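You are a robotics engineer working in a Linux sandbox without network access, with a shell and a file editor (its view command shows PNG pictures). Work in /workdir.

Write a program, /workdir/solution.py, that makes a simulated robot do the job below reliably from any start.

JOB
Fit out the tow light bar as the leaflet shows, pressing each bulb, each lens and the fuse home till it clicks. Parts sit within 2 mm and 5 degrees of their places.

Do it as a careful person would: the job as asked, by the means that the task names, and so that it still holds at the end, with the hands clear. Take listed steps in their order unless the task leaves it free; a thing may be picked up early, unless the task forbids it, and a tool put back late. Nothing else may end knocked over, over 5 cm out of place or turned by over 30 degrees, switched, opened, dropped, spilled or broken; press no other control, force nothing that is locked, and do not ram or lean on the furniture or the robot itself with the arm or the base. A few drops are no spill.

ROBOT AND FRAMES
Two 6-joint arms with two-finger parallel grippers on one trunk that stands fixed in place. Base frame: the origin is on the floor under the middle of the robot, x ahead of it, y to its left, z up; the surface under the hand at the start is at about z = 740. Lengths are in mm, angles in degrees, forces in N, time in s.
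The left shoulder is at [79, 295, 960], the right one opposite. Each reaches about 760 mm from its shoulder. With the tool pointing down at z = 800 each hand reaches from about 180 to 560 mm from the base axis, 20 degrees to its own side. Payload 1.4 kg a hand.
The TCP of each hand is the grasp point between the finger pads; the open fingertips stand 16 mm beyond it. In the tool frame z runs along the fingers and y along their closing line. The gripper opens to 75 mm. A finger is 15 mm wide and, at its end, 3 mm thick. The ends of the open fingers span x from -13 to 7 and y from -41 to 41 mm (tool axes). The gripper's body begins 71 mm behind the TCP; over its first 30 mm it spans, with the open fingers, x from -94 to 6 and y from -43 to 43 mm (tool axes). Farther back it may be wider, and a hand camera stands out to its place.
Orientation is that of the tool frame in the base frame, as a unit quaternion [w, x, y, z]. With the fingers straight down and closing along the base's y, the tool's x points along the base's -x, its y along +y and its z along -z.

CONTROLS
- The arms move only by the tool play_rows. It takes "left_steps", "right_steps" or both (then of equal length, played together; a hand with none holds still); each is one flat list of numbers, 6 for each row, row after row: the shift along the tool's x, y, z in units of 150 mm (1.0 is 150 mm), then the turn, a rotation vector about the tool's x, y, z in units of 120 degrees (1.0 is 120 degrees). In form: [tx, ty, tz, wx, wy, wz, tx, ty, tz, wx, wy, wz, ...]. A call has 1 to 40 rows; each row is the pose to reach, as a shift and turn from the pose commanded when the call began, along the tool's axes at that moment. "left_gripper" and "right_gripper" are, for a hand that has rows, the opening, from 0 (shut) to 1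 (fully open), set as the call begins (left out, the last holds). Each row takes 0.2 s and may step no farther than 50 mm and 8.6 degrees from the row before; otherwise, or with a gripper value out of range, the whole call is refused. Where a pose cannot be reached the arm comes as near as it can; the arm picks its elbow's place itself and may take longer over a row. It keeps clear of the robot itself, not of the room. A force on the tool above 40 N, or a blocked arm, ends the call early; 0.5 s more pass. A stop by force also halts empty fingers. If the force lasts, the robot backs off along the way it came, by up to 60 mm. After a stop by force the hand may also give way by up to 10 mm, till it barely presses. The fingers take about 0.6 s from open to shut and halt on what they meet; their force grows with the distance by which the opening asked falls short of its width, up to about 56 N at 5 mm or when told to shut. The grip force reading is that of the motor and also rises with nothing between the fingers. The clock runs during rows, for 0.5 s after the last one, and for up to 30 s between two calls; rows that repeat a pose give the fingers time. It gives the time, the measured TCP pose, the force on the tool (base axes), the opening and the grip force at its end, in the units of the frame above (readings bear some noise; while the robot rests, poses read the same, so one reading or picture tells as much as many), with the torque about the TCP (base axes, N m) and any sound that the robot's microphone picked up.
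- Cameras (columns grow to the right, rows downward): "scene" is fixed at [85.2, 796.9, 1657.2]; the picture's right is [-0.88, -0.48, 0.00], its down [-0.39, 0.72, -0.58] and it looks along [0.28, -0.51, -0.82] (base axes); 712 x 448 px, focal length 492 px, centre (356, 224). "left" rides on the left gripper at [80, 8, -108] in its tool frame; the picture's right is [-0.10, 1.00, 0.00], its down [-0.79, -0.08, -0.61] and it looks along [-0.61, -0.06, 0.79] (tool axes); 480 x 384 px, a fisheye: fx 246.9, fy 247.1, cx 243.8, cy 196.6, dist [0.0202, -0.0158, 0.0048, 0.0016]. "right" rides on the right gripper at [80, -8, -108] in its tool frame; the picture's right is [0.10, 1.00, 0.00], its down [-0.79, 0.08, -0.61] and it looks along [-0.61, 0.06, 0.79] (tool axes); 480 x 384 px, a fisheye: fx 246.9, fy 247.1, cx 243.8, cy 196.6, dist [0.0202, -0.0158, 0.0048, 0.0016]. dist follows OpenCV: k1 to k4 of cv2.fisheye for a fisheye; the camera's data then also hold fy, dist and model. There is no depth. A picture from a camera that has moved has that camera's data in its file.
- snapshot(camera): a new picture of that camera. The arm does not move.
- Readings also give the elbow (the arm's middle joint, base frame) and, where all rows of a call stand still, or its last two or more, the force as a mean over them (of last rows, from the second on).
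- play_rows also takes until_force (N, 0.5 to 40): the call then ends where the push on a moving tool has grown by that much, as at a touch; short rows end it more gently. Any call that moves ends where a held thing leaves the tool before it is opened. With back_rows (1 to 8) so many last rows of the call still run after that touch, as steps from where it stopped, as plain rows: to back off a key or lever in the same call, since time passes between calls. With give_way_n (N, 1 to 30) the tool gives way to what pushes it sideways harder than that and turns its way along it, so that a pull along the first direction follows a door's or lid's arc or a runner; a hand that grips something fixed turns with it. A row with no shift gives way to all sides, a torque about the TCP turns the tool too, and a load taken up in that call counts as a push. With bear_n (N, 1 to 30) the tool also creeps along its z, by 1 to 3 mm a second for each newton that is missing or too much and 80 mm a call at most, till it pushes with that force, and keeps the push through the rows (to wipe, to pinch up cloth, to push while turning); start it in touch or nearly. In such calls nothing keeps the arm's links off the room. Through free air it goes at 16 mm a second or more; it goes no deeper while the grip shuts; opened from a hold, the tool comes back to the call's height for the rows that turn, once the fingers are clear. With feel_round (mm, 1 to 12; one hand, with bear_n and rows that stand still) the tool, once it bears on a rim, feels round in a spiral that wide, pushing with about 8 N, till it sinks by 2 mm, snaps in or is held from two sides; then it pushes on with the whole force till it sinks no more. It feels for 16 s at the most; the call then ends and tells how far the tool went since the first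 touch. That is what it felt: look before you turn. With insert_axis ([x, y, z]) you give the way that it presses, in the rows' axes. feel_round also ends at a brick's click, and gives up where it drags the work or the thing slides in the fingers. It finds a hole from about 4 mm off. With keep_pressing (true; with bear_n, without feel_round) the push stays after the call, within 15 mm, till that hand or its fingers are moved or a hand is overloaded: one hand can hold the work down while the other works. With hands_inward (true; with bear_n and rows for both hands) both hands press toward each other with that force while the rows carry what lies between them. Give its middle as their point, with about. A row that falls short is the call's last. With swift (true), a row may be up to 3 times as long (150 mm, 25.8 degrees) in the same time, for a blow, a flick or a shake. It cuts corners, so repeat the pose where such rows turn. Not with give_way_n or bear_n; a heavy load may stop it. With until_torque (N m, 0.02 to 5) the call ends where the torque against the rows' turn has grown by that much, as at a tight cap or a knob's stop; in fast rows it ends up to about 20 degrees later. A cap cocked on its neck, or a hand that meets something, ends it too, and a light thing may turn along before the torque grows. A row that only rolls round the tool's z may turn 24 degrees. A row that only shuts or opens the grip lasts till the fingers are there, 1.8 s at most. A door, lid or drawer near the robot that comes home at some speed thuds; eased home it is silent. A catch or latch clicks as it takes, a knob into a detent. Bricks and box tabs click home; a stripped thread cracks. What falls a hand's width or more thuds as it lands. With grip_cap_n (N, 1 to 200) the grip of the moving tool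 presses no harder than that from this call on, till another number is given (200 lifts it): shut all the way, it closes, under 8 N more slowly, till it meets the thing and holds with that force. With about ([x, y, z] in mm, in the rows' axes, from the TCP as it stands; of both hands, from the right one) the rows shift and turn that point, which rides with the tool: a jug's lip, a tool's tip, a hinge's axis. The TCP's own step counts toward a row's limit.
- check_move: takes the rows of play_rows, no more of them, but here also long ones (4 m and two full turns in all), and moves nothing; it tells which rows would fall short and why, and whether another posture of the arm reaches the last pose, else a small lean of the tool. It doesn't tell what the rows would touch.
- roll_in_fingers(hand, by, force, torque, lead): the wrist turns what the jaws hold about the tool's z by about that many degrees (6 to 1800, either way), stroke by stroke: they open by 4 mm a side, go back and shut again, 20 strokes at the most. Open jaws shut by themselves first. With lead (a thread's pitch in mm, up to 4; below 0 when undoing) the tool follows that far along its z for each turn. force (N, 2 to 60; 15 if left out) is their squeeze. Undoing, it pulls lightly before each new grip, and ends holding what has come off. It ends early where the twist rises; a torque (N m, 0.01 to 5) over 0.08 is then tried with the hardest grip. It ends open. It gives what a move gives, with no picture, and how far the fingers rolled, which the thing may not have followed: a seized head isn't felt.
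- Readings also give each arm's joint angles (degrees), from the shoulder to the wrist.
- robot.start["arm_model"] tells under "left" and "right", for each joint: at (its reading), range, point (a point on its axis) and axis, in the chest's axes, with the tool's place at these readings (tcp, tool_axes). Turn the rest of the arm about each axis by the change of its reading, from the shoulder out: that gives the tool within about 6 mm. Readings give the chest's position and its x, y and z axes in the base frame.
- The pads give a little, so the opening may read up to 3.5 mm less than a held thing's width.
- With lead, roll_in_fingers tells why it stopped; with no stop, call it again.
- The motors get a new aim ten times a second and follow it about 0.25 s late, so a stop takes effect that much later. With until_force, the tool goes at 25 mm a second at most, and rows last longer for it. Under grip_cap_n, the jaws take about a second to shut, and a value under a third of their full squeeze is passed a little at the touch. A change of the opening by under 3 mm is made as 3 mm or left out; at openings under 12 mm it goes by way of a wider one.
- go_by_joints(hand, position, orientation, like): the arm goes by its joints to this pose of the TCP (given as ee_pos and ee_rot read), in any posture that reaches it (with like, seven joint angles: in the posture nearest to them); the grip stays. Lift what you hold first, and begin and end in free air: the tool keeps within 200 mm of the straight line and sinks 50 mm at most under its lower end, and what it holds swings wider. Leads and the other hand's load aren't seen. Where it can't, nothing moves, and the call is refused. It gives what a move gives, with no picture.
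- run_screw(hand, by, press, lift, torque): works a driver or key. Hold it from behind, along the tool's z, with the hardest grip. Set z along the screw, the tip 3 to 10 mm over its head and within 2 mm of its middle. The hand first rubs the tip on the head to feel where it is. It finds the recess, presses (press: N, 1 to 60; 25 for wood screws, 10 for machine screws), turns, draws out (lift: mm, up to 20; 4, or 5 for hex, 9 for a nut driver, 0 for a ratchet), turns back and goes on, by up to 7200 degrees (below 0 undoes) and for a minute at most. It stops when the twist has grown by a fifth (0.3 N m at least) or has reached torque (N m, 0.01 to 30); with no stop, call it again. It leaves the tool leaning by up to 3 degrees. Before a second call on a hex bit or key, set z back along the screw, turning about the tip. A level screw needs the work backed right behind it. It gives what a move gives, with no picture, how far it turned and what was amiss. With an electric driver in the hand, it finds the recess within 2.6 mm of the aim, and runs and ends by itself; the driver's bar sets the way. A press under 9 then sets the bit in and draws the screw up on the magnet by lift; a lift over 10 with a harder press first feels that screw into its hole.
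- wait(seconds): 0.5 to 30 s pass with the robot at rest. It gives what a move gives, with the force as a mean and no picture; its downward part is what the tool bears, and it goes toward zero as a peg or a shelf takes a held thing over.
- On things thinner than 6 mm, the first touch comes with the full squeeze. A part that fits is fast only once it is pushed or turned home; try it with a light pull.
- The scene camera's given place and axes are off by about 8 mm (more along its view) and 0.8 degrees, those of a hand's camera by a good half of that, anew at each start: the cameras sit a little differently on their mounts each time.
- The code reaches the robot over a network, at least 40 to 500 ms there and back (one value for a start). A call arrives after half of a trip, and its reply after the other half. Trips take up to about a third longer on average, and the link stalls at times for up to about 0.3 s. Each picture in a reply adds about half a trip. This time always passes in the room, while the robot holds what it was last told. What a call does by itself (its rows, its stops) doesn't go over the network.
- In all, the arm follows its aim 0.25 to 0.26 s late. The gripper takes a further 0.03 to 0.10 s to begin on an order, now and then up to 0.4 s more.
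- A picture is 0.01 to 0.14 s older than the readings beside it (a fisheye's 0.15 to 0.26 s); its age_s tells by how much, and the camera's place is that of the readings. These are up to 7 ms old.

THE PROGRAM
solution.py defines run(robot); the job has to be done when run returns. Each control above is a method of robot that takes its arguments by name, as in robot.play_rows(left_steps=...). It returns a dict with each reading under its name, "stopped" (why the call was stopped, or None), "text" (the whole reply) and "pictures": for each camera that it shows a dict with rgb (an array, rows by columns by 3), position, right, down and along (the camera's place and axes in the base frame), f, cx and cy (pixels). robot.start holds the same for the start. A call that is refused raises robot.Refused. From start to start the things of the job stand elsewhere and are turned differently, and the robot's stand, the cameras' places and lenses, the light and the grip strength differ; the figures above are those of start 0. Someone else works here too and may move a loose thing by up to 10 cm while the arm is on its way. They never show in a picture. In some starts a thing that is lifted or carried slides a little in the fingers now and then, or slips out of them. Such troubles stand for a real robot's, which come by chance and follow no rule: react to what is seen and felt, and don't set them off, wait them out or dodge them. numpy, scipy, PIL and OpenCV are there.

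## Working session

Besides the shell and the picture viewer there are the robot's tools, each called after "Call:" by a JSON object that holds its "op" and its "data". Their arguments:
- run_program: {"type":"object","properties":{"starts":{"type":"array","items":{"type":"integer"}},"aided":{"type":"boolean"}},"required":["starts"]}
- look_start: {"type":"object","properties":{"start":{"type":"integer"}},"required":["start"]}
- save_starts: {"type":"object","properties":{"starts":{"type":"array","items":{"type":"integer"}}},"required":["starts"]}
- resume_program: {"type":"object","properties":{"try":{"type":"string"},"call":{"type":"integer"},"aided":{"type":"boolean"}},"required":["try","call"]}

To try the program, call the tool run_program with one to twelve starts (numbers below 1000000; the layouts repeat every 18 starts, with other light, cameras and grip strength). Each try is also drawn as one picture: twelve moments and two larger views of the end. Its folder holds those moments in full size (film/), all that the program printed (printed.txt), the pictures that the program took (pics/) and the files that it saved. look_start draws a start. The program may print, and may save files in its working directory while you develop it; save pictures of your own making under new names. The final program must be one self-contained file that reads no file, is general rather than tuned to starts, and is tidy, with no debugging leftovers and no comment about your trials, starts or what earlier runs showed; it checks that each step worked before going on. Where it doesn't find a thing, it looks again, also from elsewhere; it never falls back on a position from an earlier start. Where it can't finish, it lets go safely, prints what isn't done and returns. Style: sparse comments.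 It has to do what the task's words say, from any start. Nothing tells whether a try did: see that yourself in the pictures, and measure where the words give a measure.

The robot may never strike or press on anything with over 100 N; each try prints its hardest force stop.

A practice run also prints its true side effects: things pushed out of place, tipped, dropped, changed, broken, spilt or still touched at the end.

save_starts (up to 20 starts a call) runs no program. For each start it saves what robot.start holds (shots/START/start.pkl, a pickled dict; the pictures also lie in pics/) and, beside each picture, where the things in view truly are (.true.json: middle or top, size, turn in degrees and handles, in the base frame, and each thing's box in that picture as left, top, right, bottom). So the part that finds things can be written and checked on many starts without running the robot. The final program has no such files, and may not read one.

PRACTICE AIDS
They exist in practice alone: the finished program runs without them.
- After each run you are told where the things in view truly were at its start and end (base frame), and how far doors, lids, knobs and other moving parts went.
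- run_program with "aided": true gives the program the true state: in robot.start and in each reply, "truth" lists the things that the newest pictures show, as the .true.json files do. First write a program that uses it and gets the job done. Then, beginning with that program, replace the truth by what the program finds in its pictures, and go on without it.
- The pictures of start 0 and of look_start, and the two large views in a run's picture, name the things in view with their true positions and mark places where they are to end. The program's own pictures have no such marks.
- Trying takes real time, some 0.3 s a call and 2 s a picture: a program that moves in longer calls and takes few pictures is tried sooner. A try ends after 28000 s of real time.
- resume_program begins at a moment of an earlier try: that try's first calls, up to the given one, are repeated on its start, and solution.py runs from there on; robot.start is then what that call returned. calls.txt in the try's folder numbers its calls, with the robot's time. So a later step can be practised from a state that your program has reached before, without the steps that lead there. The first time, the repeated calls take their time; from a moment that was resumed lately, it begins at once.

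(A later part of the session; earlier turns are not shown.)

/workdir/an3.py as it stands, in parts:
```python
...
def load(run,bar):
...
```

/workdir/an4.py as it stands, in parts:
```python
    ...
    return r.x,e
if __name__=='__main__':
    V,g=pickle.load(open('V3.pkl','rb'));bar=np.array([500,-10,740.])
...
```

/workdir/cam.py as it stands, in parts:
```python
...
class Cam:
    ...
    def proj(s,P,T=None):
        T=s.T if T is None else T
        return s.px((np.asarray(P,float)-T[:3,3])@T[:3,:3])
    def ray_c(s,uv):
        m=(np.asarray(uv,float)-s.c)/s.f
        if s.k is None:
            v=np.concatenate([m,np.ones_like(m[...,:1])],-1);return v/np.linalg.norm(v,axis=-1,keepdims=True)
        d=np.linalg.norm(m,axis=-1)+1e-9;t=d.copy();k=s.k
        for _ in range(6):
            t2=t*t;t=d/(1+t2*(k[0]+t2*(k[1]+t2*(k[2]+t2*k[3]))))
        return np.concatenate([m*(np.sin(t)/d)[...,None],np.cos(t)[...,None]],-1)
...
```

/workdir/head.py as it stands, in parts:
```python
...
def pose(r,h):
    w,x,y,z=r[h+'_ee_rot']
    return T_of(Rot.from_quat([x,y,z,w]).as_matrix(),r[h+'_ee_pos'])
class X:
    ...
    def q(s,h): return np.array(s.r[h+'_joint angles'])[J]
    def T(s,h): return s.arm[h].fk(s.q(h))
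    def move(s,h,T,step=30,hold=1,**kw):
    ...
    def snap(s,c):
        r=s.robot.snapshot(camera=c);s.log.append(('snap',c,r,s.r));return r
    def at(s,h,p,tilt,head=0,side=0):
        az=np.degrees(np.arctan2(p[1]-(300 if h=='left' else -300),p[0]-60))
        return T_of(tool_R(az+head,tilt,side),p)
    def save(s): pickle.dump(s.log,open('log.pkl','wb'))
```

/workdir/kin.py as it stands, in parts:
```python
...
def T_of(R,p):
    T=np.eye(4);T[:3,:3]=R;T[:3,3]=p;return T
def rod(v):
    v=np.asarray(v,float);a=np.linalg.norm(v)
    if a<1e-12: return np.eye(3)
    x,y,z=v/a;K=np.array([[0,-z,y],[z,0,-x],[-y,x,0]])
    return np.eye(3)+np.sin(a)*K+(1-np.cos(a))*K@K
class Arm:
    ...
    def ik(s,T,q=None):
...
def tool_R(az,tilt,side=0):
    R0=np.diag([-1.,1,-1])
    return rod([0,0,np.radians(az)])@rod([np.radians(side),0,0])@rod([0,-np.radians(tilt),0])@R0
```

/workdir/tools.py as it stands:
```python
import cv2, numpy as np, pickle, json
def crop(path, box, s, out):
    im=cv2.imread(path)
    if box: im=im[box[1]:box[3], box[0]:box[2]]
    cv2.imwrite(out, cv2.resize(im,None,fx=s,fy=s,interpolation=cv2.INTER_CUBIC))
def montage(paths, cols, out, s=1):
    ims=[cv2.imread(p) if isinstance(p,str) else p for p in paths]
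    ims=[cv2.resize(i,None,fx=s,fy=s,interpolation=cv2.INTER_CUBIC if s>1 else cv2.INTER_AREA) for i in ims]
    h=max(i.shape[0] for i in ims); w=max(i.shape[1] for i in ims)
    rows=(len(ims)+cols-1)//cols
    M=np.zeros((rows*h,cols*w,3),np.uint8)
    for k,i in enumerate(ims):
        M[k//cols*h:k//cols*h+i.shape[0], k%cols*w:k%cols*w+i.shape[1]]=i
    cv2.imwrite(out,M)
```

```bash
cd /workdir; cat > an5.py <<'EOF'
from an4 import *
V,g=pickle.load(open('V3.pkl','rb'))
def ortho(P,V,nrm,mind=400):
    ims=[]
    for c in V:
        uv=c.proj(P,c.Tb).astype(np.float32);im=cv2.remap(c.rgb.astype(np.float32),uv[...,0],uv[...,1],cv2.INTER_CUBIC,borderValue=(np.nan,)*3)
        fm=cv2.remap(c.fm,uv[...,0],uv[...,1],cv2.INTER_NEAREST)
        v=c.Tb[:3,3]-P;d=np.linalg.norm(v,axis=-1);w=np.clip(v@nrm/d,0,1)**2/(d/100)**5*(fm==0)*np.isfinite(im[...,0])
        ims.append((np.nan_to_num(im)*w[...,None],w))
    return (sum(i[0] for i in ims)/(sum(i[1] for i in ims)[...,None]+1e-12)).clip(0,255).astype(np.uint8)[...,::-1].copy()
def grid(im,u0,du,v0,dv,step=10):
    for u in range(-400,400,step):
        x=int(round((u-u0)/du))
        if 0<=x<im.shape[1]:
            cv2.line(im,(x,0),(x,12 if u%50 else 25),(0,255,255),1)
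            if u%50==0: cv2.putText(im,str(u),(x+2,24),0,.45,(0,255,255))
    for v in range(-400,400,step):
        y=int(round((v-v0)/dv))
        if 0<=y<im.shape[0]: cv2.line(im,(0,y),(12,y),(0,255,255),1);cv2.putText(im,str(v),(14,y+4),0,.4,(0,255,255))
    return im
if __name__=='__main__':
  r=.3;ys=np.arange(250,-320,-r);out=[]
  X,Y=np.meshgrid(np.arange(50,-80,-r),ys,indexing='ij');out.append(grid(ortho(np.stack([X,Y,0*X+48.5],-1),V,np.array([0,0,1.])),250,-r,50,-r))
  for xf in (-50,):
    Z,Y=np.meshgrid(np.arange(70,0,-r),ys,indexing='ij');out.append(grid(ortho(np.stack([0*Y+xf,Y,Z],-1),V,np.array([-1,0,0.])),250,-r,70,-r))
  X,Y=np.meshgrid(np.arange(-100,-160,-r),ys,indexing='ij');out.append(grid(ortho(np.stack([X,Y,0*X+26],-1),V,np.array([0,0,1.])),250,-r,-100,-r))
  X,Y=np.meshgrid(np.arange(25,-25,-r),ys,indexing='ij');out.append(grid(ortho(np.stack([X,Y,0*X+62],-1),V,np.array([0,0,1.])),250,-r,25,-r))
  cv2.imwrite('v/b.png',np.vstack(out))
EOF
python3 an5.py
```

```text
(no output)
```

View /workdir/v/b.png

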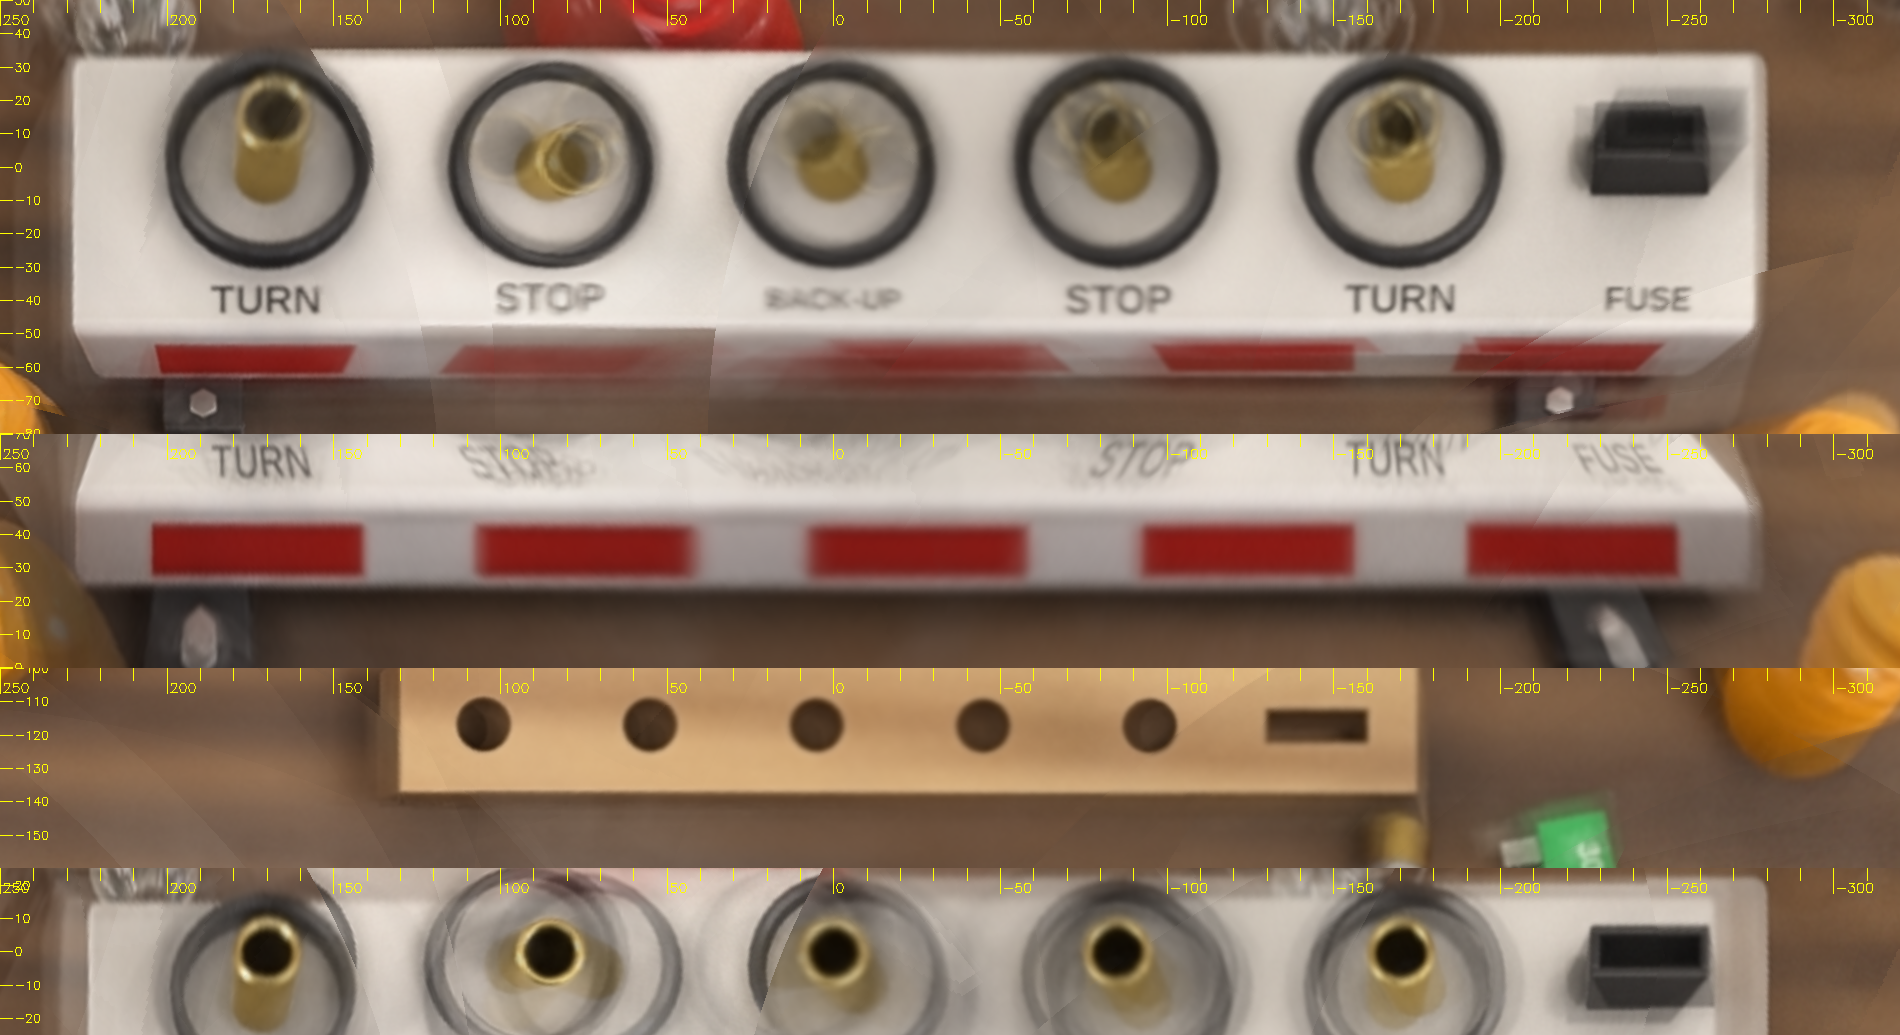

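```bash
cd /workdir; python3 -c "
from tools import *
for c in ('scene','left','right'):
  print([t for t in json.load(open(f'shots/13/pics/000_{c}.true.json'))['things'] if t['tilt']==0 and 'bulb' in t['name']])
montage([f'shots/{i}/pics/000_{c}.png' for i,c in ((13,'right'),(13,'left'),(14,'left'),(14,'right'),(15,'left'),(17,'left'))],3,'v/b.png',1.35)
"
```

```text
[{'name': 'bulb block', 'centre': [443.0, -37.0, 749.0], 'size': [305.0, 40.0, 19.0], 'yaw': -90.0, 'tilt': 0, 'foot_top_z': [740.0, 759.0], 'box': [346, 248, 400, 299]}]
[{'name': 'bulb block', 'centre': [443.0, -37.0, 749.0], 'size': [305.0, 40.0, 19.0], 'yaw': -90.0, 'tilt': 0, 'foot_top_z': [740.0, 759.0], 'box': [5, 183, 99, 207]}]
[{'name': 'bulb block', 'centre': [443.0, -37.0, 749.0], 'size': [305.0, 40.0, 19.0], 'yaw': -90.0, 'tilt': 0, 'foot_top_z': [740.0, 759.0], 'box': [235, 163, 390, 212]}]
```

View /workdir/v/b.png

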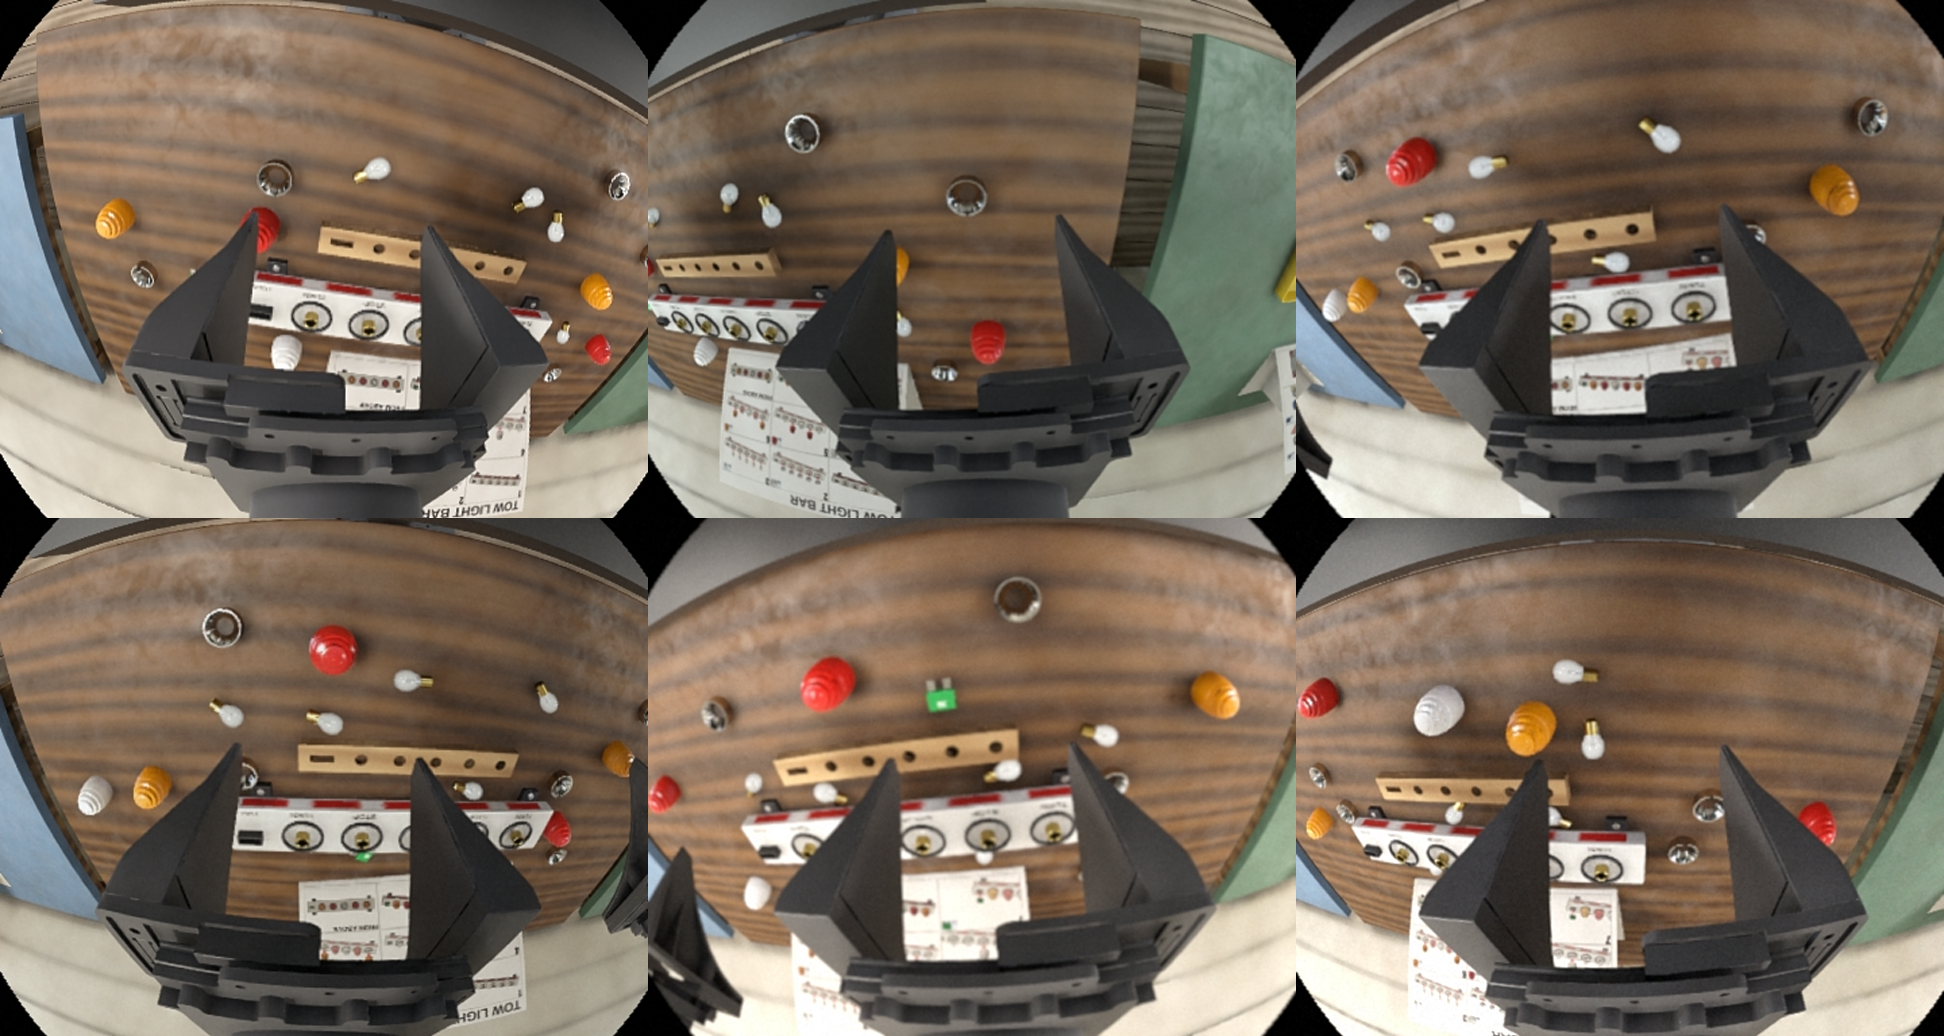

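```bash
cd /workdir; cat > an6.py <<'EOF'
from an4 import *
G=dict(p=85.,R=28.1,r=2.76,zr=42.,zs=54.,rh=6.95,ro=9.6,zt=40.,xf=-50.,xb=33.,y0=228.,y1=-277.,zb=16.,s0=204.5,sl=63.5,sp=98.8,sz0=20.,sz1=35.,
       hy0=-227.,hy1=-263.,hx=8.,hz=54.,kx=-117.,ky=-22.5,ka=0.,kr=8.,kw=20.,kl=152.5,kh=127.5,xs=-50.)
GR=np.array([.4,.45,.15]);BL=np.array([0,.3,.7]);GB=np.array([0,.5,.5])
def model(g):
    o=[]
    def line(a,b,n,rho,w,face=None,tag=0):
        a,b=np.array(a,float),np.array(b,float);s=(np.arange(n)+.5)/n;t=(b-a)/np.linalg.norm(b-a)
        o.append(np.c_[a+s[:,None]*(b-a),np.tile(np.r_[t,rho,w,face if face is not None else [0,0,0],tag],(n,1))])
    def circ(c,R,n,sg,rho,w,tag=0):
        a=np.linspace(0,2*np.pi,n,endpoint=False);e=np.c_[np.cos(a),np.sin(a),0*a];t=np.c_[-np.sin(a),np.cos(a),0*a]
        o.append(np.c_[c+R*e,t*sg,np.tile(np.r_[rho,w,0,0,0,tag],(n,1))])
    for i in range(5):
        y=(i-2)*g['p']
        for s in (1,-1): circ([0,y,g['zr']],g['R'],30,s,g['r'],GR,0)
        circ([0,y,g['zs']],g['rh'],14,1,0,GR,1)
        a=g['s0']-i*g['sp'];b=a-g['sl'];x=g['xs'];f=[-1,0,0]
        line([x,a,g['sz1']],[x,b,g['sz1']],6,0,-GB,f,2);line([x,b,g['sz1']],[x,b,g['sz0']],4,0,-GB,f,2);line([x,a,g['sz0']],[x,a,g['sz1']],4,0,-GB,f,2)
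    e=3;z=g['zt']-e
    line([g['xb']-e,g['y1']+8,z],[g['xb']-e,g['y0']-8,z],50,e,-BL,None,3)
    line([g['xb']-8,g['y0']-e,z],[g['xf']+8,g['y0']-e,z],10,e,-BL,[0,-1,0],3)
    line([g['xf']+8,g['y1']+e,z],[g['xb']-8,g['y1']+e,z],10,e,-BL,[0,1,0],3)
    line([g['xf']+e,g['y0']-8,g['zb']+e],[g['xf']+e,g['y1']+8,g['zb']+e],40,e,-BL,[-1,0,0],3)
    hx,a,b=g['hx'],g['hy0'],g['hy1'];z0,z1=g['zt'],g['hz']
    line([-hx,a,z0],[-hx,b,z0],10,0,GR,[-1,0,0],4);line([hx,b,z1],[hx,a,z1],10,0,GR,None,4)
    line([hx,a,z1],[-hx,a,z1],4,0,GR,[0,-1,0],4);line([-hx,b,z1],[hx,b,z1],4,0,GR,[0,1,0],4)
    line([hx,a,z0],[-hx,a,z0],4,0,GR,[0,1,0],4);line([-hx,b,z0],[hx,b,z0],4,0,GR,[0,-1,0],4)
    line([-hx,a,z1],[-hx,a,z0],4,0,GR,[0,-1,0],4);line([-hx,b,z0],[-hx,b,z1],4,0,GR,[0,1,0],4)
    n0=len(o)
    for i in range(5): circ([0,g['kh']-50*i,19],g['kr'],14,1,0,GR,5)
    line([g['kw'],-150,19],[g['kw'],150,19],20,0,-GR,None,6);line([-g['kw'],150,19],[-g['kw'],-150,19],20,0,-GR,None,6)
    line([18,g['kl'],19],[-18,g['kl'],19],5,0,-GR,None,6);line([-18,-g['kl'],19],[18,-g['kl'],19],5,0,-GR,None,6)
    R=rod([0,0,np.radians(g['ka'])])
    for m in o[n0:]: m[:,:3]=m[:,:3]@R.T+[g['kx'],g['ky'],0];m[:,3:6]=m[:,3:6]@R.T
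    return np.vstack(o)
def place(c,T,M):
    P,Tn,rho=M[:,:3],M[:,3:6],M[:,6]
    v=P-T[:3,3];n=np.cross(v,Tn);n/=np.linalg.norm(n,axis=1)[:,None]
    Q=P+n*rho[:,None];u=c.proj(Q,T);d=c.proj(Q+Tn*.5,T)-u;d/=np.linalg.norm(d,axis=1)[:,None]
    N=np.c_[-d[:,1],d[:,0]];N*=np.sign(np.sum(N*(c.proj(Q+n*.5,T)-u),1))[:,None]
    return u,N
def search(im,u,N,W,w):
    s=np.arange(-w-1,w+1.01,.5);xy=(u[:,None]+N[:,None]*s[None,:,None]).astype(np.float32)
    pr=np.einsum('nkc,nc->nk',cv2.remap(im,xy[...,0],xy[...,1],cv2.INTER_CUBIC,borderValue=(np.nan,)*3),W)
    g=np.nan_to_num(pr[:,2:]-pr[:,:-2]);s=s[1:-1]
    k=np.argmax((g*(1-.3*np.abs(s)/w))[:,1:-1],1)+1;i=np.arange(len(u))
    a,b,cc=g[i,k-1],g[i,k],g[i,k+1];off=np.clip((a-cc)/(2*(a-2*b+cc)-1e-6),-1,1)*.5
    return s[k]+off,b*(b>=np.maximum(a,cc))
def measure(c,T,g,w):
    M=model(g);u,N=place(c,T,M)
    d,st=search(c.im,u,N,M[:,7:10],w);v=T[:3,3]-M[:,:3];dist=np.linalg.norm(v,axis=1)
    ok=(st>10)&(u[:,0]>3)&(u[:,0]<476)&(u[:,1]>3)&(u[:,1]<380)&(dist<380)&(np.sum(v*M[:,10:13],1)>=0.1*dist*np.abs(M[:,10:13]).sum(1))
    ok&=c.fm[np.clip(u[:,1],0,383).astype(int),np.clip(u[:,0],0,479).astype(int)]==0
    return ok,u+N*d[:,None],N
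def ba(V,g,keys,ws=(3,2,1.5)):
    for w in ws:
        Ms=[measure(c,c.Tb,g,w) for c in V]
        for it in range(4):
            M0=model(g);dM=[model({**g,k:g[k]+.01}) for k in keys];n=len(keys)
            H=np.zeros((n+6*len(V),)*2);b=np.zeros(len(H));E=[];tag=[]
            for i,(c,(ok,m,N)) in enumerate(zip(V,Ms)):
                f=lambda T,M:np.sum((place(c,T,M[ok])[0]-m[ok])*N[ok],1)
                e=f(c.Tb,M0);Jm=np.array([(f(c.Tb,M)-e)/.01 for M in dM]+[(f(c.Tb@se3(x*1e-4),M0)-e)/1e-4 for x in np.eye(6)]).T
                wt=1/(1+(e/.35)**2);ix=np.r_[:n,n+6*i:n+6*i+6];H[np.ix_(ix,ix)]+=Jm.T@(Jm*wt[:,None]);b[ix]-=Jm.T@(wt*e);E.append(e);tag.append(M0[ok,13])
            x=np.linalg.solve(H+np.eye(len(H))*.01,b)
            g={**g,**{k:g[k]+x[i] for i,k in enumerate(keys)}}
            for i,c in enumerate(V): c.Tb=c.Tb@se3(x[n+6*i:n+6*i+6])
        E=np.concatenate(E);tag=np.concatenate(tag)
    print({k:round(float(v),2) for k,v in g.items()},[(int((tag==t).sum()),round(float(np.median(np.abs(E[tag==t]))),2)) for t in range(7)])
    return g
def draw(c,g):
    im=cv2.resize(c.rgb[...,::-1],None,fx=2,fy=2,interpolation=cv2.INTER_CUBIC)
    ok=measure(c,c.Tb,g,1.5)[0]
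    for p,k in zip(place(c,c.Tb,model(g))[0],ok): cv2.circle(im,(int(p[0]*2+1),int(p[1]*2+1)),1,(0,255,0) if k else (255,0,255),-1)
    return im
if __name__=='__main__':
    V,_=pickle.load(open('V3.pkl','rb'))
    for c in V: c.Tb[2,3]-=8;c.im=cv2.GaussianBlur(c.rgb.astype(np.float32),(0,0),.6)
    keys=[k for k in G if k not in ('p','zt','xf','kl')]
    g=ba(V,G,keys,(4,3,3,2,2,1.5));g['zt']=g['zr']-2
    g=ba(V,g,keys+['p','zt','xf','kl'],(2,1.5,1.5))
    pickle.dump((V,g),open('V3b.pkl','wb'))
    montage([draw(c,g)[:420] for c in [V[3],V[7],V[8],V[30]]],2,'v/b.png')
EOF
time python3 an6.py
```

```text
{'p': 85.0, 'R': 28.16, 'r': 2.76, 'zr': 43.07, 'zs': 54.95, 'rh': 6.99, 'ro': 9.6, 'zt': 40.0, 'xf': -50.0, 'xb': 37.33, 'y0': 230.05, 'y1': -279.42, 'zb': 14.62, 's0': 201.68, 'sl': 59.41, 'sp': 98.65, 'sz0': 33.21, 'sz1': 34.13, 'hy0': -227.41, 'hy1': -262.26, 'hx': 7.53, 'hz': 54.85, 'kx': -117.13, 'ky': -22.47, 'ka': 0.02, 'kr': 7.92, 'kw': 20.11, 'kl': 152.5, 'kh': 127.42, 'xs': -48.84} [(5914, 0.13), (1411, 0.18), (1036, 0.12), (1651, 0.13), (393, 0.11), (2149, 0.08), (1328, 0.07)]
{'p': 85.07, 'R': 28.19, 'r': 2.77, 'zr': 43.33, 'zs': 55.19, 'rh': 6.98, 'ro': 9.6, 'zt': 40.28, 'xf': -48.56, 'xb': 37.41, 'y0': 230.15, 'y1': -279.67, 'zb': 12.84, 's0': 204.62, 'sl': 64.02, 'sp': 98.85, 'sz0': 32.83, 'sz1': 34.84, 'hy0': -227.53, 'hy1': -262.5, 'hx': 7.55, 'hz': 55.05, 'kx': -117.12, 'ky': -22.48, 'ka': 0.01, 'kr': 7.93, 'kw': 20.13, 'kl': 152.58, 'kh': 127.49, 'xs': -49.28} [(5920, 0.13), (1376, 0.18), (1129, 0.14), (1645, 0.12), (396, 0.1), (2172, 0.08), (1334, 0.08)]
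real	0m15.641s
user	0m19.107s
sys	0m0.537s
```

View /workdir/v/b.png

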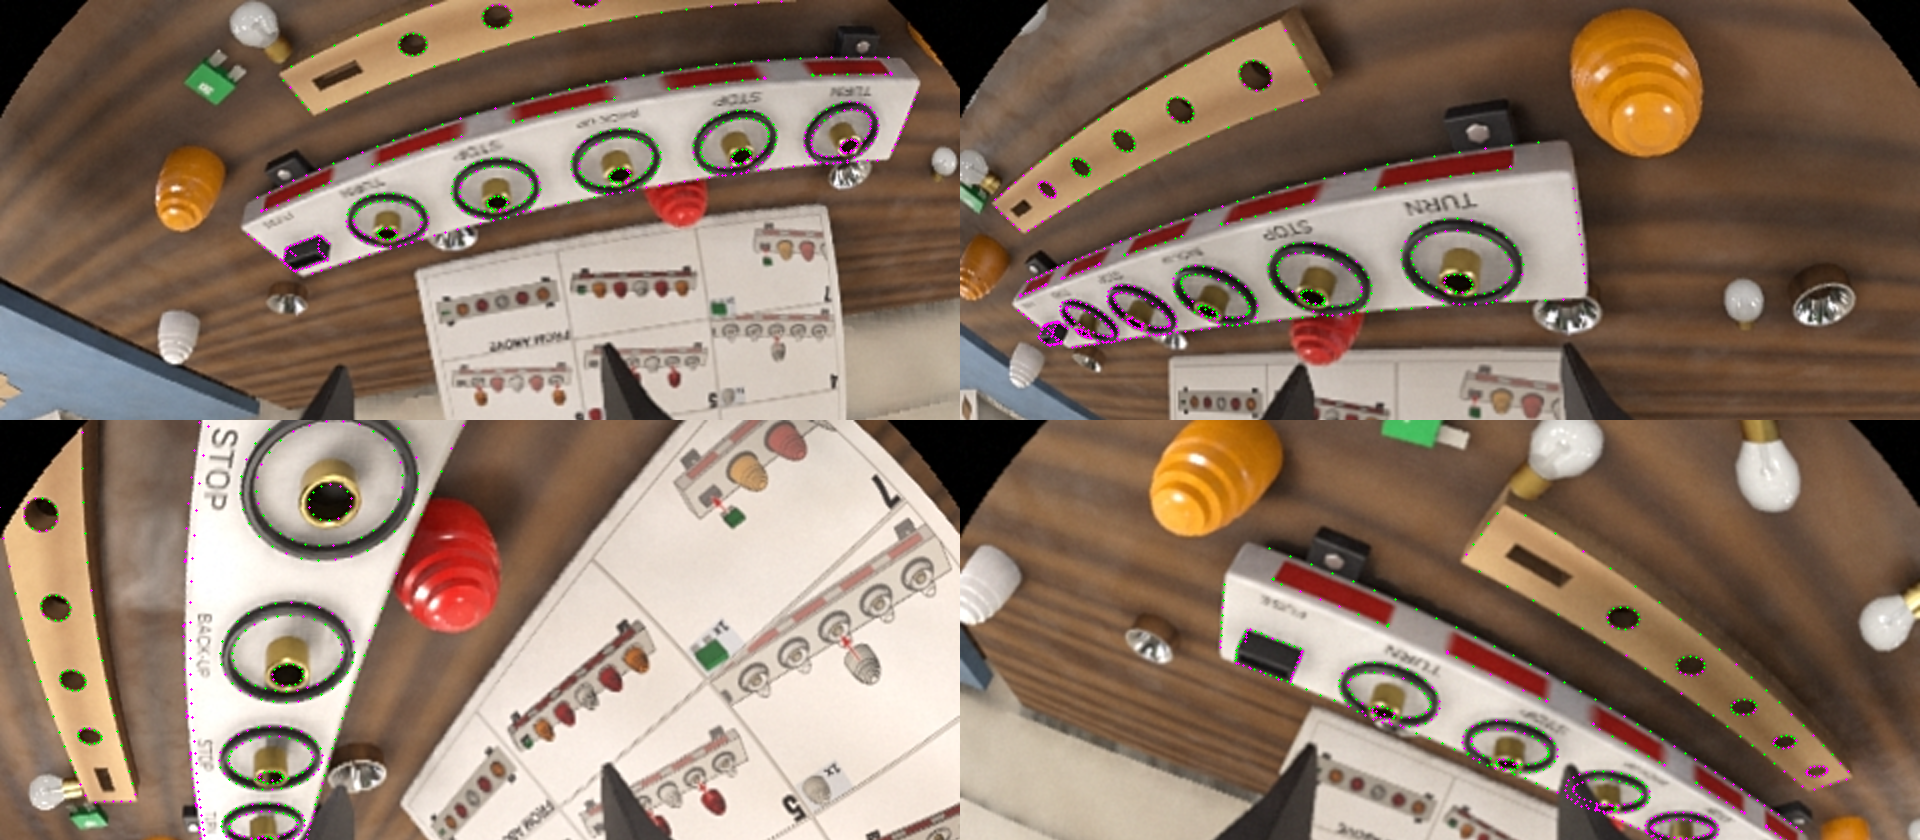

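```bash
cd /workdir; cat > an7.py <<'EOF'
from an6 import *
V,g=pickle.load(open('V3b.pkl','rb'))
L=pickle.load(open('runs/006_start3/log.pkl','rb'))
truth=[l for l in L if l[0]=='snap'][0][2]['truth']
bar=np.array([505,-24,740.])
pts=[]
for t in truth:
    if 'lens' not in t['name'] and 'fuse' not in t['name']: continue
    if 'white' in t['name']: continue
    A=np.zeros((3,3));b=np.zeros(3);n=0
    for c in V:
        f=c.im;R,Gc,B=f[...,0],f[...,1],f[...,2]
        m={'r':(R-1.8*Gc>10),'a':(R-3*B>10)&(Gc>.45*R),'g':(Gc-R>25)}[t['name'][0]]
        u=c.proj(np.array(t['centre'])-bar,c.Tb)
        if not(30<u[0]<450 and 30<u[1]<170): continue
        k,lab,st,ce=cv2.connectedComponentsWithStats(m.astype(np.uint8))
        d=np.linalg.norm(ce-u,axis=1)+1e3*(st[:,4]<60);i=d[1:].argmin()+1
        if d[i]>15: continue
        r=c.ray_c(np.argwhere(lab==i)[:,::-1]).mean(0)@c.Tb[:3,:3].T;r/=np.linalg.norm(r);Q=np.eye(3)-np.outer(r,r);A+=Q;b+=Q@c.Tb[:3,3];n+=1
    if n>4: X=np.linalg.solve(A,b);print(t['name'],n,t['centre'],X,np.array(t['centre'])-X)
for c in V: c.Tr[2,3]+=0
for use in ((0,0),(1,0),(1,1)): x,e=fit(V,np.array([500,-10,740.]),use)
EOF
time python3 an7.py
```

```text
amber beehive lens 8 [416.0, -314.0, 768.0] [ -93.4  -296.94   16.7 ] [509.4  -17.06 751.3 ]
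red beehive lens 20 [574.0, 32.0, 768.0] [69.05 47.14 30.67] [504.95 -15.14 737.33]
amber beehive lens 10 [433.0, 246.0, 768.0] [-76.84 261.61  16.49] [509.84 -15.61 751.51]
green fuse 8 [357.0, -234.0, 744.0] [-151.71 -224.3     6.27] [508.71  -9.7  737.73]
use (0, 0) bar [507.87 -24.48 738.02] [-1.26  0.5 ] mad [0.98 0.55 0.56 0.15 0.14 0.1 ] rms [2.37 0.63 0.85 0.18 0.4  0.18]
[[[ 2.49  0.58 -0.52 -0.43  4.24  1.02]
  [-0.    0.    0.    0.   -0.    0.  ]
  [ 2.18  3.78  4.52 -0.03 -0.   -0.77]
  [-0.    0.    0.    0.   -0.   -0.  ]]

 [[-0.81  0.36  0.4   1.24  2.06  1.19]
  [ 0.   -0.   -0.    0.    0.    0.  ]
  [ 1.15  2.89 -3.6  -0.07 -0.3   0.12]
  [ 0.    0.    0.    0.    0.    0.  ]]]
use (1, 0) bar [507.48 -24.02 738.1 ] [-1.21  0.45] mad [0.81 0.68 0.52 0.14 0.12 0.08] rms [2.39 0.63 0.8  0.17 0.34 0.16]
[[[ 2.48  0.04 -0.25 -0.69  4.24  1.05]
  [-0.    0.04 -0.05  0.77  1.01 -1.26]
  [ 2.25  3.71  5.5  -0.01 -0.04 -0.77]
  [-0.    0.   -0.   -0.    0.   -0.  ]]

 [[-0.75  0.24  0.03  1.21  1.99  1.19]
  [ 0.    0.01  0.07  0.22  0.67 -0.73]
  [ 1.06  2.72 -3.21  0.01 -0.33  0.14]
  [ 0.    0.    0.    0.    0.    0.  ]]]
use (1, 1) bar [508.96 -23.91 738.59] [-1.16  0.94] mad [0.53 0.78 0.53 0.17 0.11 0.1 ] rms [2.18 0.62 0.87 0.17 0.32 0.16]
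[[[ 2.38 -2.42 -0.85  0.    4.19  1.02]
  [ 0.    0.39 -0.05  0.49  0.68  0.49]
  [ 2.86  4.02  6.48 -0.04 -0.03 -0.79]
  [ 0.53 -2.82  1.02 -0.21 -0.19  0.13]]

 [[-0.81 -0.68 -0.13  1.81  2.03  1.08]
  [ 0.    0.15 -0.02  0.7   2.12 -0.82]
  [ 1.68  2.69 -2.97 -0.07 -0.29  0.1 ]
  [ 0.16 -0.52  1.1   1.06  1.03 -0.08]]]
real	0m22.174s
user	0m25.521s
sys	0m0.216s
```

```bash
cd /workdir; python3 -c "
from cam import *
import pickle
np.set_printoptions(linewidth=200,suppress=True,precision=3)
o={'left':[],'right':[]};Ms={'left':[],'right':[]}
for i in list(range(19))+[36]:
    s=pickle.load(open(f'shots/{i}/start.pkl','rb'))
    for h in o:
        a=Arm(s['arm_model'][h]);P,A=a.pt,a.ax
        W=P[5]+A[5]*((P[4]-P[5])@A[5])
        t=(a.T0[:3,3]-W)@a.T0[:3,:3]
        o[h].append([*P[0][:2],P[1][2],np.linalg.norm((P[1]-P[0])[:2]),np.linalg.norm(P[2]-P[1]),np.linalg.norm(P[3]-P[2]),np.linalg.norm(W-P[3]),*t])
        D=np.linalg.inv(a.T0)@Cam(s['pictures'][h]).T;Ms[h].append(np.r_[D[:3,3],Rot.from_matrix(D[:3,:3]).as_rotvec(degrees=True)])
for h in o: print(np.mean(o[h],0),np.std(o[h],0),np.mean(Ms[h],0),np.std(Ms[h],0),sep='\n')
L=pickle.load(open('runs/006_start3/log.pkl','rb'))
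from head import *
import head; head.T_of=T_of; head.Rot=Rot
for h in o:
  X=[]
  for l in L:
    if l[0]=='snap' and l[1]==h:
        D=np.linalg.inv(pose(l[3],h))@Cam(l[2]['pictures'][h]).T;X.append(np.r_[D[:3,3],Rot.from_matrix(D[:3,:3]).as_rotvec(degrees=True)])
  print(np.mean(X,0),np.std(X,0))
"
cat kin.py head.py > solution.py; cat >> solution.py <<'EOF'
def run(robot):
    x=X(robot)
    x.move('right',x.at('right',[300,-300,1000],0))
    x.move('left',T_of(tool_R(0,0),[330,130,900]))
    x.move('right',T_of(tool_R(75,55),[350,-20,960]))
    for hd in (0,-45,-90,-130,45,75):
        x.move('left',T_of(tool_R(hd,0),np.array([374,130,900])-44*tool_R(hd,0)@[-1,0,0]),hold=2);x.snap('right');x.snap('scene')
    x.move('left',T_of(tool_R(-90,0),[374,174,900]))
    x.move('right',T_of(tool_R(75,55),[350,0,920]),hold=2);x.snap('right')
    for g in (1,.7,.5,.33,.15,0.):
        x.move('left',x.cmd['left'],hold=4,left_gripper=g);x.snap('left');x.snap('right')
    x.move('left',T_of(tool_R(0,0),[340,130,900]),hold=2);x.snap('right')
    x.move('left',T_of(tool_R(0,0),[340,130,990]),hold=2);x.snap('right')
    x.move('right',x.at('right',[300,-300,1000],0))
    # reach limit
    x.move('left',x.at('left',[500,400,900],30))
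    for tilt in (30,45):
      for r in range(570,700,5):
        T=x.at('left',[60+r*np.cos(.2),300+r*np.sin(.2),860],tilt);q,e=x.arm['left'].ik(T,x.q('left'))
        if e>1: break
        if q[2]>45: continue
        D=np.linalg.inv(x.cmd['left'])@T
        print(tilt,r,q.round(1),robot.check_move(left_steps=[float(v) for v in np.r_[D[:3,3]/150,Rot.from_matrix(D[:3,:3]).as_rotvec(degrees=True)/120]])['text'])
    for p,tilt in (([260,300,770],30),([220,300,770],0),([180,300,770],0),([140,300,770],0),([140,300,770],-30),([100,300,770],-30),([240,0,770],30),([200,0,770],20),([200,0,770],0),([200,300,770],20),([200,300,770],30),([160,0,770],-38),([120,0,770],-38)):
        T=T_of(tool_R(0,tilt),p);D=np.linalg.inv(x.cmd['left'])@T
        print(p,tilt,robot.check_move(left_steps=[float(v) for v in np.r_[D[:3,3]/150,Rot.from_matrix(D[:3,:3]).as_rotvec(degrees=True)/120]])['text'])
    # press on the table with shut fingers
    for tilt,px in ((10,400),(35,470)):
        x.move('left',x.at('left',[px,540,800],tilt))
        for z in (770,762,758,754,750,746,742,738,734,730,740,750,760,790):
            r=x.move('left',x.at('left',[px,540,z],tilt),step=8,hold=2)
            print('   mean',r.get('left_mean force'),r['left_torque'])
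            if r['stopped']: print(r['text']);x.cmd['left']=x.T('left');break
            if z in (770,746,730): x.snap('left')
    x.save()
EOF
```

```text
[ 60.    300.    960.     19.995 263.998 252.253  74.005  44.006   0.001 166.288]
[0.    0.    0.    0.028 0.033 0.033 0.034 0.046 0.047 0.036]
[  79.668    7.813 -108.352  -28.427  -31.386   91.776]
[0.61  0.205 0.709 0.042 0.058 0.068]
[  60.    -300.     960.      19.993  263.997  252.24    74.009   43.997    0.008  166.303]
[0.    0.    0.    0.028 0.025 0.051 0.032 0.041 0.04  0.044]
[  79.863   -7.792 -108.609  -30.552  -27.734   81.106]
[0.502 0.439 0.118 0.037 0.064 0.068]
[  79.508    7.62  -108.363  -28.476  -31.412   91.649] [0.226 0.332 0.228 0.058 0.067 0.051]
[  79.976   -7.77  -108.676  -30.506  -27.67    81.005] [0.264 0.373 0.183 0.066 0.067 0.051]
```

Call:
{"op": "run_program", "data": {"starts": [3]}}

```text
start 3: the program ran to its end; ended at 108 s after 105 calls; force stops 0; side effects: none; picture: runs/007_start3/film.png
truly, at the start (base frame, mm): reflector cup middle [422.0, 424.0, 748.0], turned -14.0 degrees; reflector cup middle [583.0, 368.0, 748.0], turned -35.0 degrees; reflector cup middle [581.0, -160.0, 748.0], turned 175.0 degrees; reflector cup middle [589.0, 199.0, 748.0], turned -44.0 degrees; reflector cup middle [610.0, -367.0, 748.0], turned -135.0 degrees; push-in bulb middle [592.0, 315.0, 751.0], turned 85.0 degrees; amber beehive lens middle [416.0, -314.0, 768.0], turned 61.0 degrees; push-in bulb middle [359.0, 287.0, 751.0], turned 128.0 degrees; red beehive lens middle [200.0, 203.0, 768.0], turned 90.0 degrees; push-in bulb middle [284.0, -14.0, 751.0], turned -179.0 degrees; white beehive lens middle [590.0, -535.0, 768.0], turned 160.0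 degrees; push-in bulb middle [346.0, -185.0, 751.0], turned -2.0 degrees; red beehive lens middle [574.0, 32.0, 768.0], turned 65.0 degrees; push-in bulb middle [288.0, -126.0, 751.0], turned -125.0 degrees; amber beehive lens middle [433.0, 246.0, 768.0], turned 137.0 degrees; green fuse middle [357.0, -234.0, 744.0], turned 11.0 degrees
truly, at the end (base frame, mm): reflector cup middle [422.0, 424.0, 748.0], turned -14.0 degrees; reflector cup middle [583.0, 368.0, 748.0], turned -35.0 degrees; reflector cup middle [581.0, -160.0, 748.0], turned 175.0 degrees; reflector cup middle [589.0, 199.0, 748.0], turned -44.0 degrees; reflector cup middle [610.0, -367.0, 748.0], turned -135.0 degrees; push-in bulb middle [592.0, 315.0, 751.0], turned 85.0 degrees; amber beehive lens middle [416.0, -314.0, 768.0], turned 61.0 degrees; push-in bulb middle [359.0, 287.0, 751.0], turned 128.0 degrees; red beehive lens middle [200.0, 203.0, 768.0], turned 90.0 degrees; push-in bulb middle [284.0, -14.0, 751.0], turned -179.0 degrees; white beehive lens middle [590.0, -535.0, 768.0], turned 160.0 degrees; push-in bulb middle [346.0, -185.0, 751.0], turned -2.0 degrees; red beehive lens middle [574.0, 32.0, 768.0], turned 65.0 degrees; push-in bulb middle [288.0, -126.0, 751.0], turned -125.0 degrees; amber beehive lens middle [433.0, 246.0, 768.0], turned 137.0 degrees; green fuse middle [357.0, -234.0, 744.0], turned 11.0 degrees
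13 -0.19  0.1 ] [1.4, 1.1, -0.7] None
   mean [0.64, 0.41, -0.27] [0.02, -0.02, 0.01]
left 4 [400. 540. 790.] err [-0.2 -0.5 -2.2] [-0.08  0.46 -0.29  0.13 -0.19  0.1 ] [-0.4, 0.0, -0.6] None
   mean [0.65, 0.01, -0.22] [0.01, -0.02, 0.01]
left 4 [470. 540. 800.] err [-0.6  1.  -1.4] [-0.25  0.43 -0.59  0.77 -0.29 -0.  ] [0.5, 1.1, -0.6] None
left 4 [470. 540. 770.] err [0.9 1.6 2.8] [-0.15 -0.17 -0.41  0.48 -0.19 -0.1 ] [-0.4, -0.2, 0.0] None
   mean [-0.33, -0.21, 0.34] [0.01, -0.01, 0.01]
left 1 [470. 540. 762.] err [0.7 1.5 2.1] [-0.15 -0.17 -0.4   0.47 -0.19 -0.1 ] [-0.7, -1.0, 1.3] None
   mean [0.31, 0.31, 0.34] [-0.01, 0.02, 0.0]
left 1 [470. 540. 758.] err [1.4 1.5 2.6] [-0.05 -0.18 -0.37  0.36 -0.09 -0.1 ] [-0.9, 0.5, 0.2] None
   mean [-0.07, -0.11, 0.38] [0.02, 0.0, 0.0]
left 1 [470. 540. 754.] err [1.1 1.  2.5] [-0.05 -0.2  -0.43  0.64  0.01 -0.1 ] [-1.3, 0.0, 2.3] None
   mean [-1.11, -0.35, 1.45] [-0.05, -0.03, -0.02]
left 1 [470. 540. 750.] err [1.  1.1 6.2] [-0.05 -0.73 -0.58  1.21  0.01 -0.1 ] [-1.9, -0.9, 3.0] None
   mean [-1.66, -0.92, 3.77] [0.01, -0.01, 0.0]
left 1 [470. 540. 746.] err [ 0.9  1.5 10.2] [-0.05 -1.36 -0.62  1.88  0.01 -0.1 ] [-3.6, -0.9, 6.1] None
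   mean [-2.82, -1.44, 6.38] [-0.04, 0.07, -0.04]
left 1 [470. 540. 742.] err [ 1.   1.5 13.9] [-0.05 -1.9  -0.64  2.54  0.01 -0.1 ] [-3.8, -3.2, 9.3] None
   mean [-4.95, -2.8, 9.14] [-0.03, 0.03, -0.01]
left 1 [470. 540. 738.] err [ 1.   1.6 17.4] [-0.05 -2.54 -0.55  3.09  0.01 -0.1 ] [-6.7, -4.0, 12.0] None
   mean [-6.18, -3.91, 11.66] [-0.07, 0.07, 0.0]
left 1 [470. 540. 734.] err [ 1.   1.6 21.2] [-0.05 -3.19 -0.54  3.64  0.11 -0.1 ] [-7.2, -4.3, 13.4] None
   mean [-7.25, -4.09, 13.72] [-0.05, 0.09, -0.01]
left 1 [470. 540. 730.] err [ 0.8  1.9 25. ] [-0.15 -3.75 -0.52  4.28  0.11 -0.1 ] [-7.9, -4.2, 15.3] None
   mean [-8.52, -5.14, 15.61] [-0.04, 0.06, -0.01]
left 2 [470. 540. 740.] err [ 0.7  2.  15.6] [-0.15 -2.22 -0.54  2.76  0.11 -0.1 ] [-5.3, -3.2, 10.7] None
   mean [-4.65, -3.64, 10.74] [-0.03, 0.06, 0.01]
left 2 [470. 540. 750.] err [0.8 1.7 6.2] [-0.05 -0.73 -0.48  1.11  0.11 -0.1 ] [-2.9, -1.5, 5.4] None
   mean [-2.16, -1.29, 4.64] [-0.03, 0.03, -0.01]
left 2 [470. 540. 760.] err [ 0.8  1.6 -3.3] [-0.05  0.72 -0.34 -0.48  0.11 -0.1 ] [0.8, -0.3, -0.6] None
   mean [0.79, 0.02, -0.49] [0.02, -0.02, 0.01]
left 4 [470. 540. 790.] err [-2.3  0.  -2.9] [-0.05  0.18  0.22 -0.09  0.11 -0.1 ] [0.2, -0.3, -0.3] None
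   mean [0.57, -0.02, -0.57] [-0.04, 0.0, -0.01]
```

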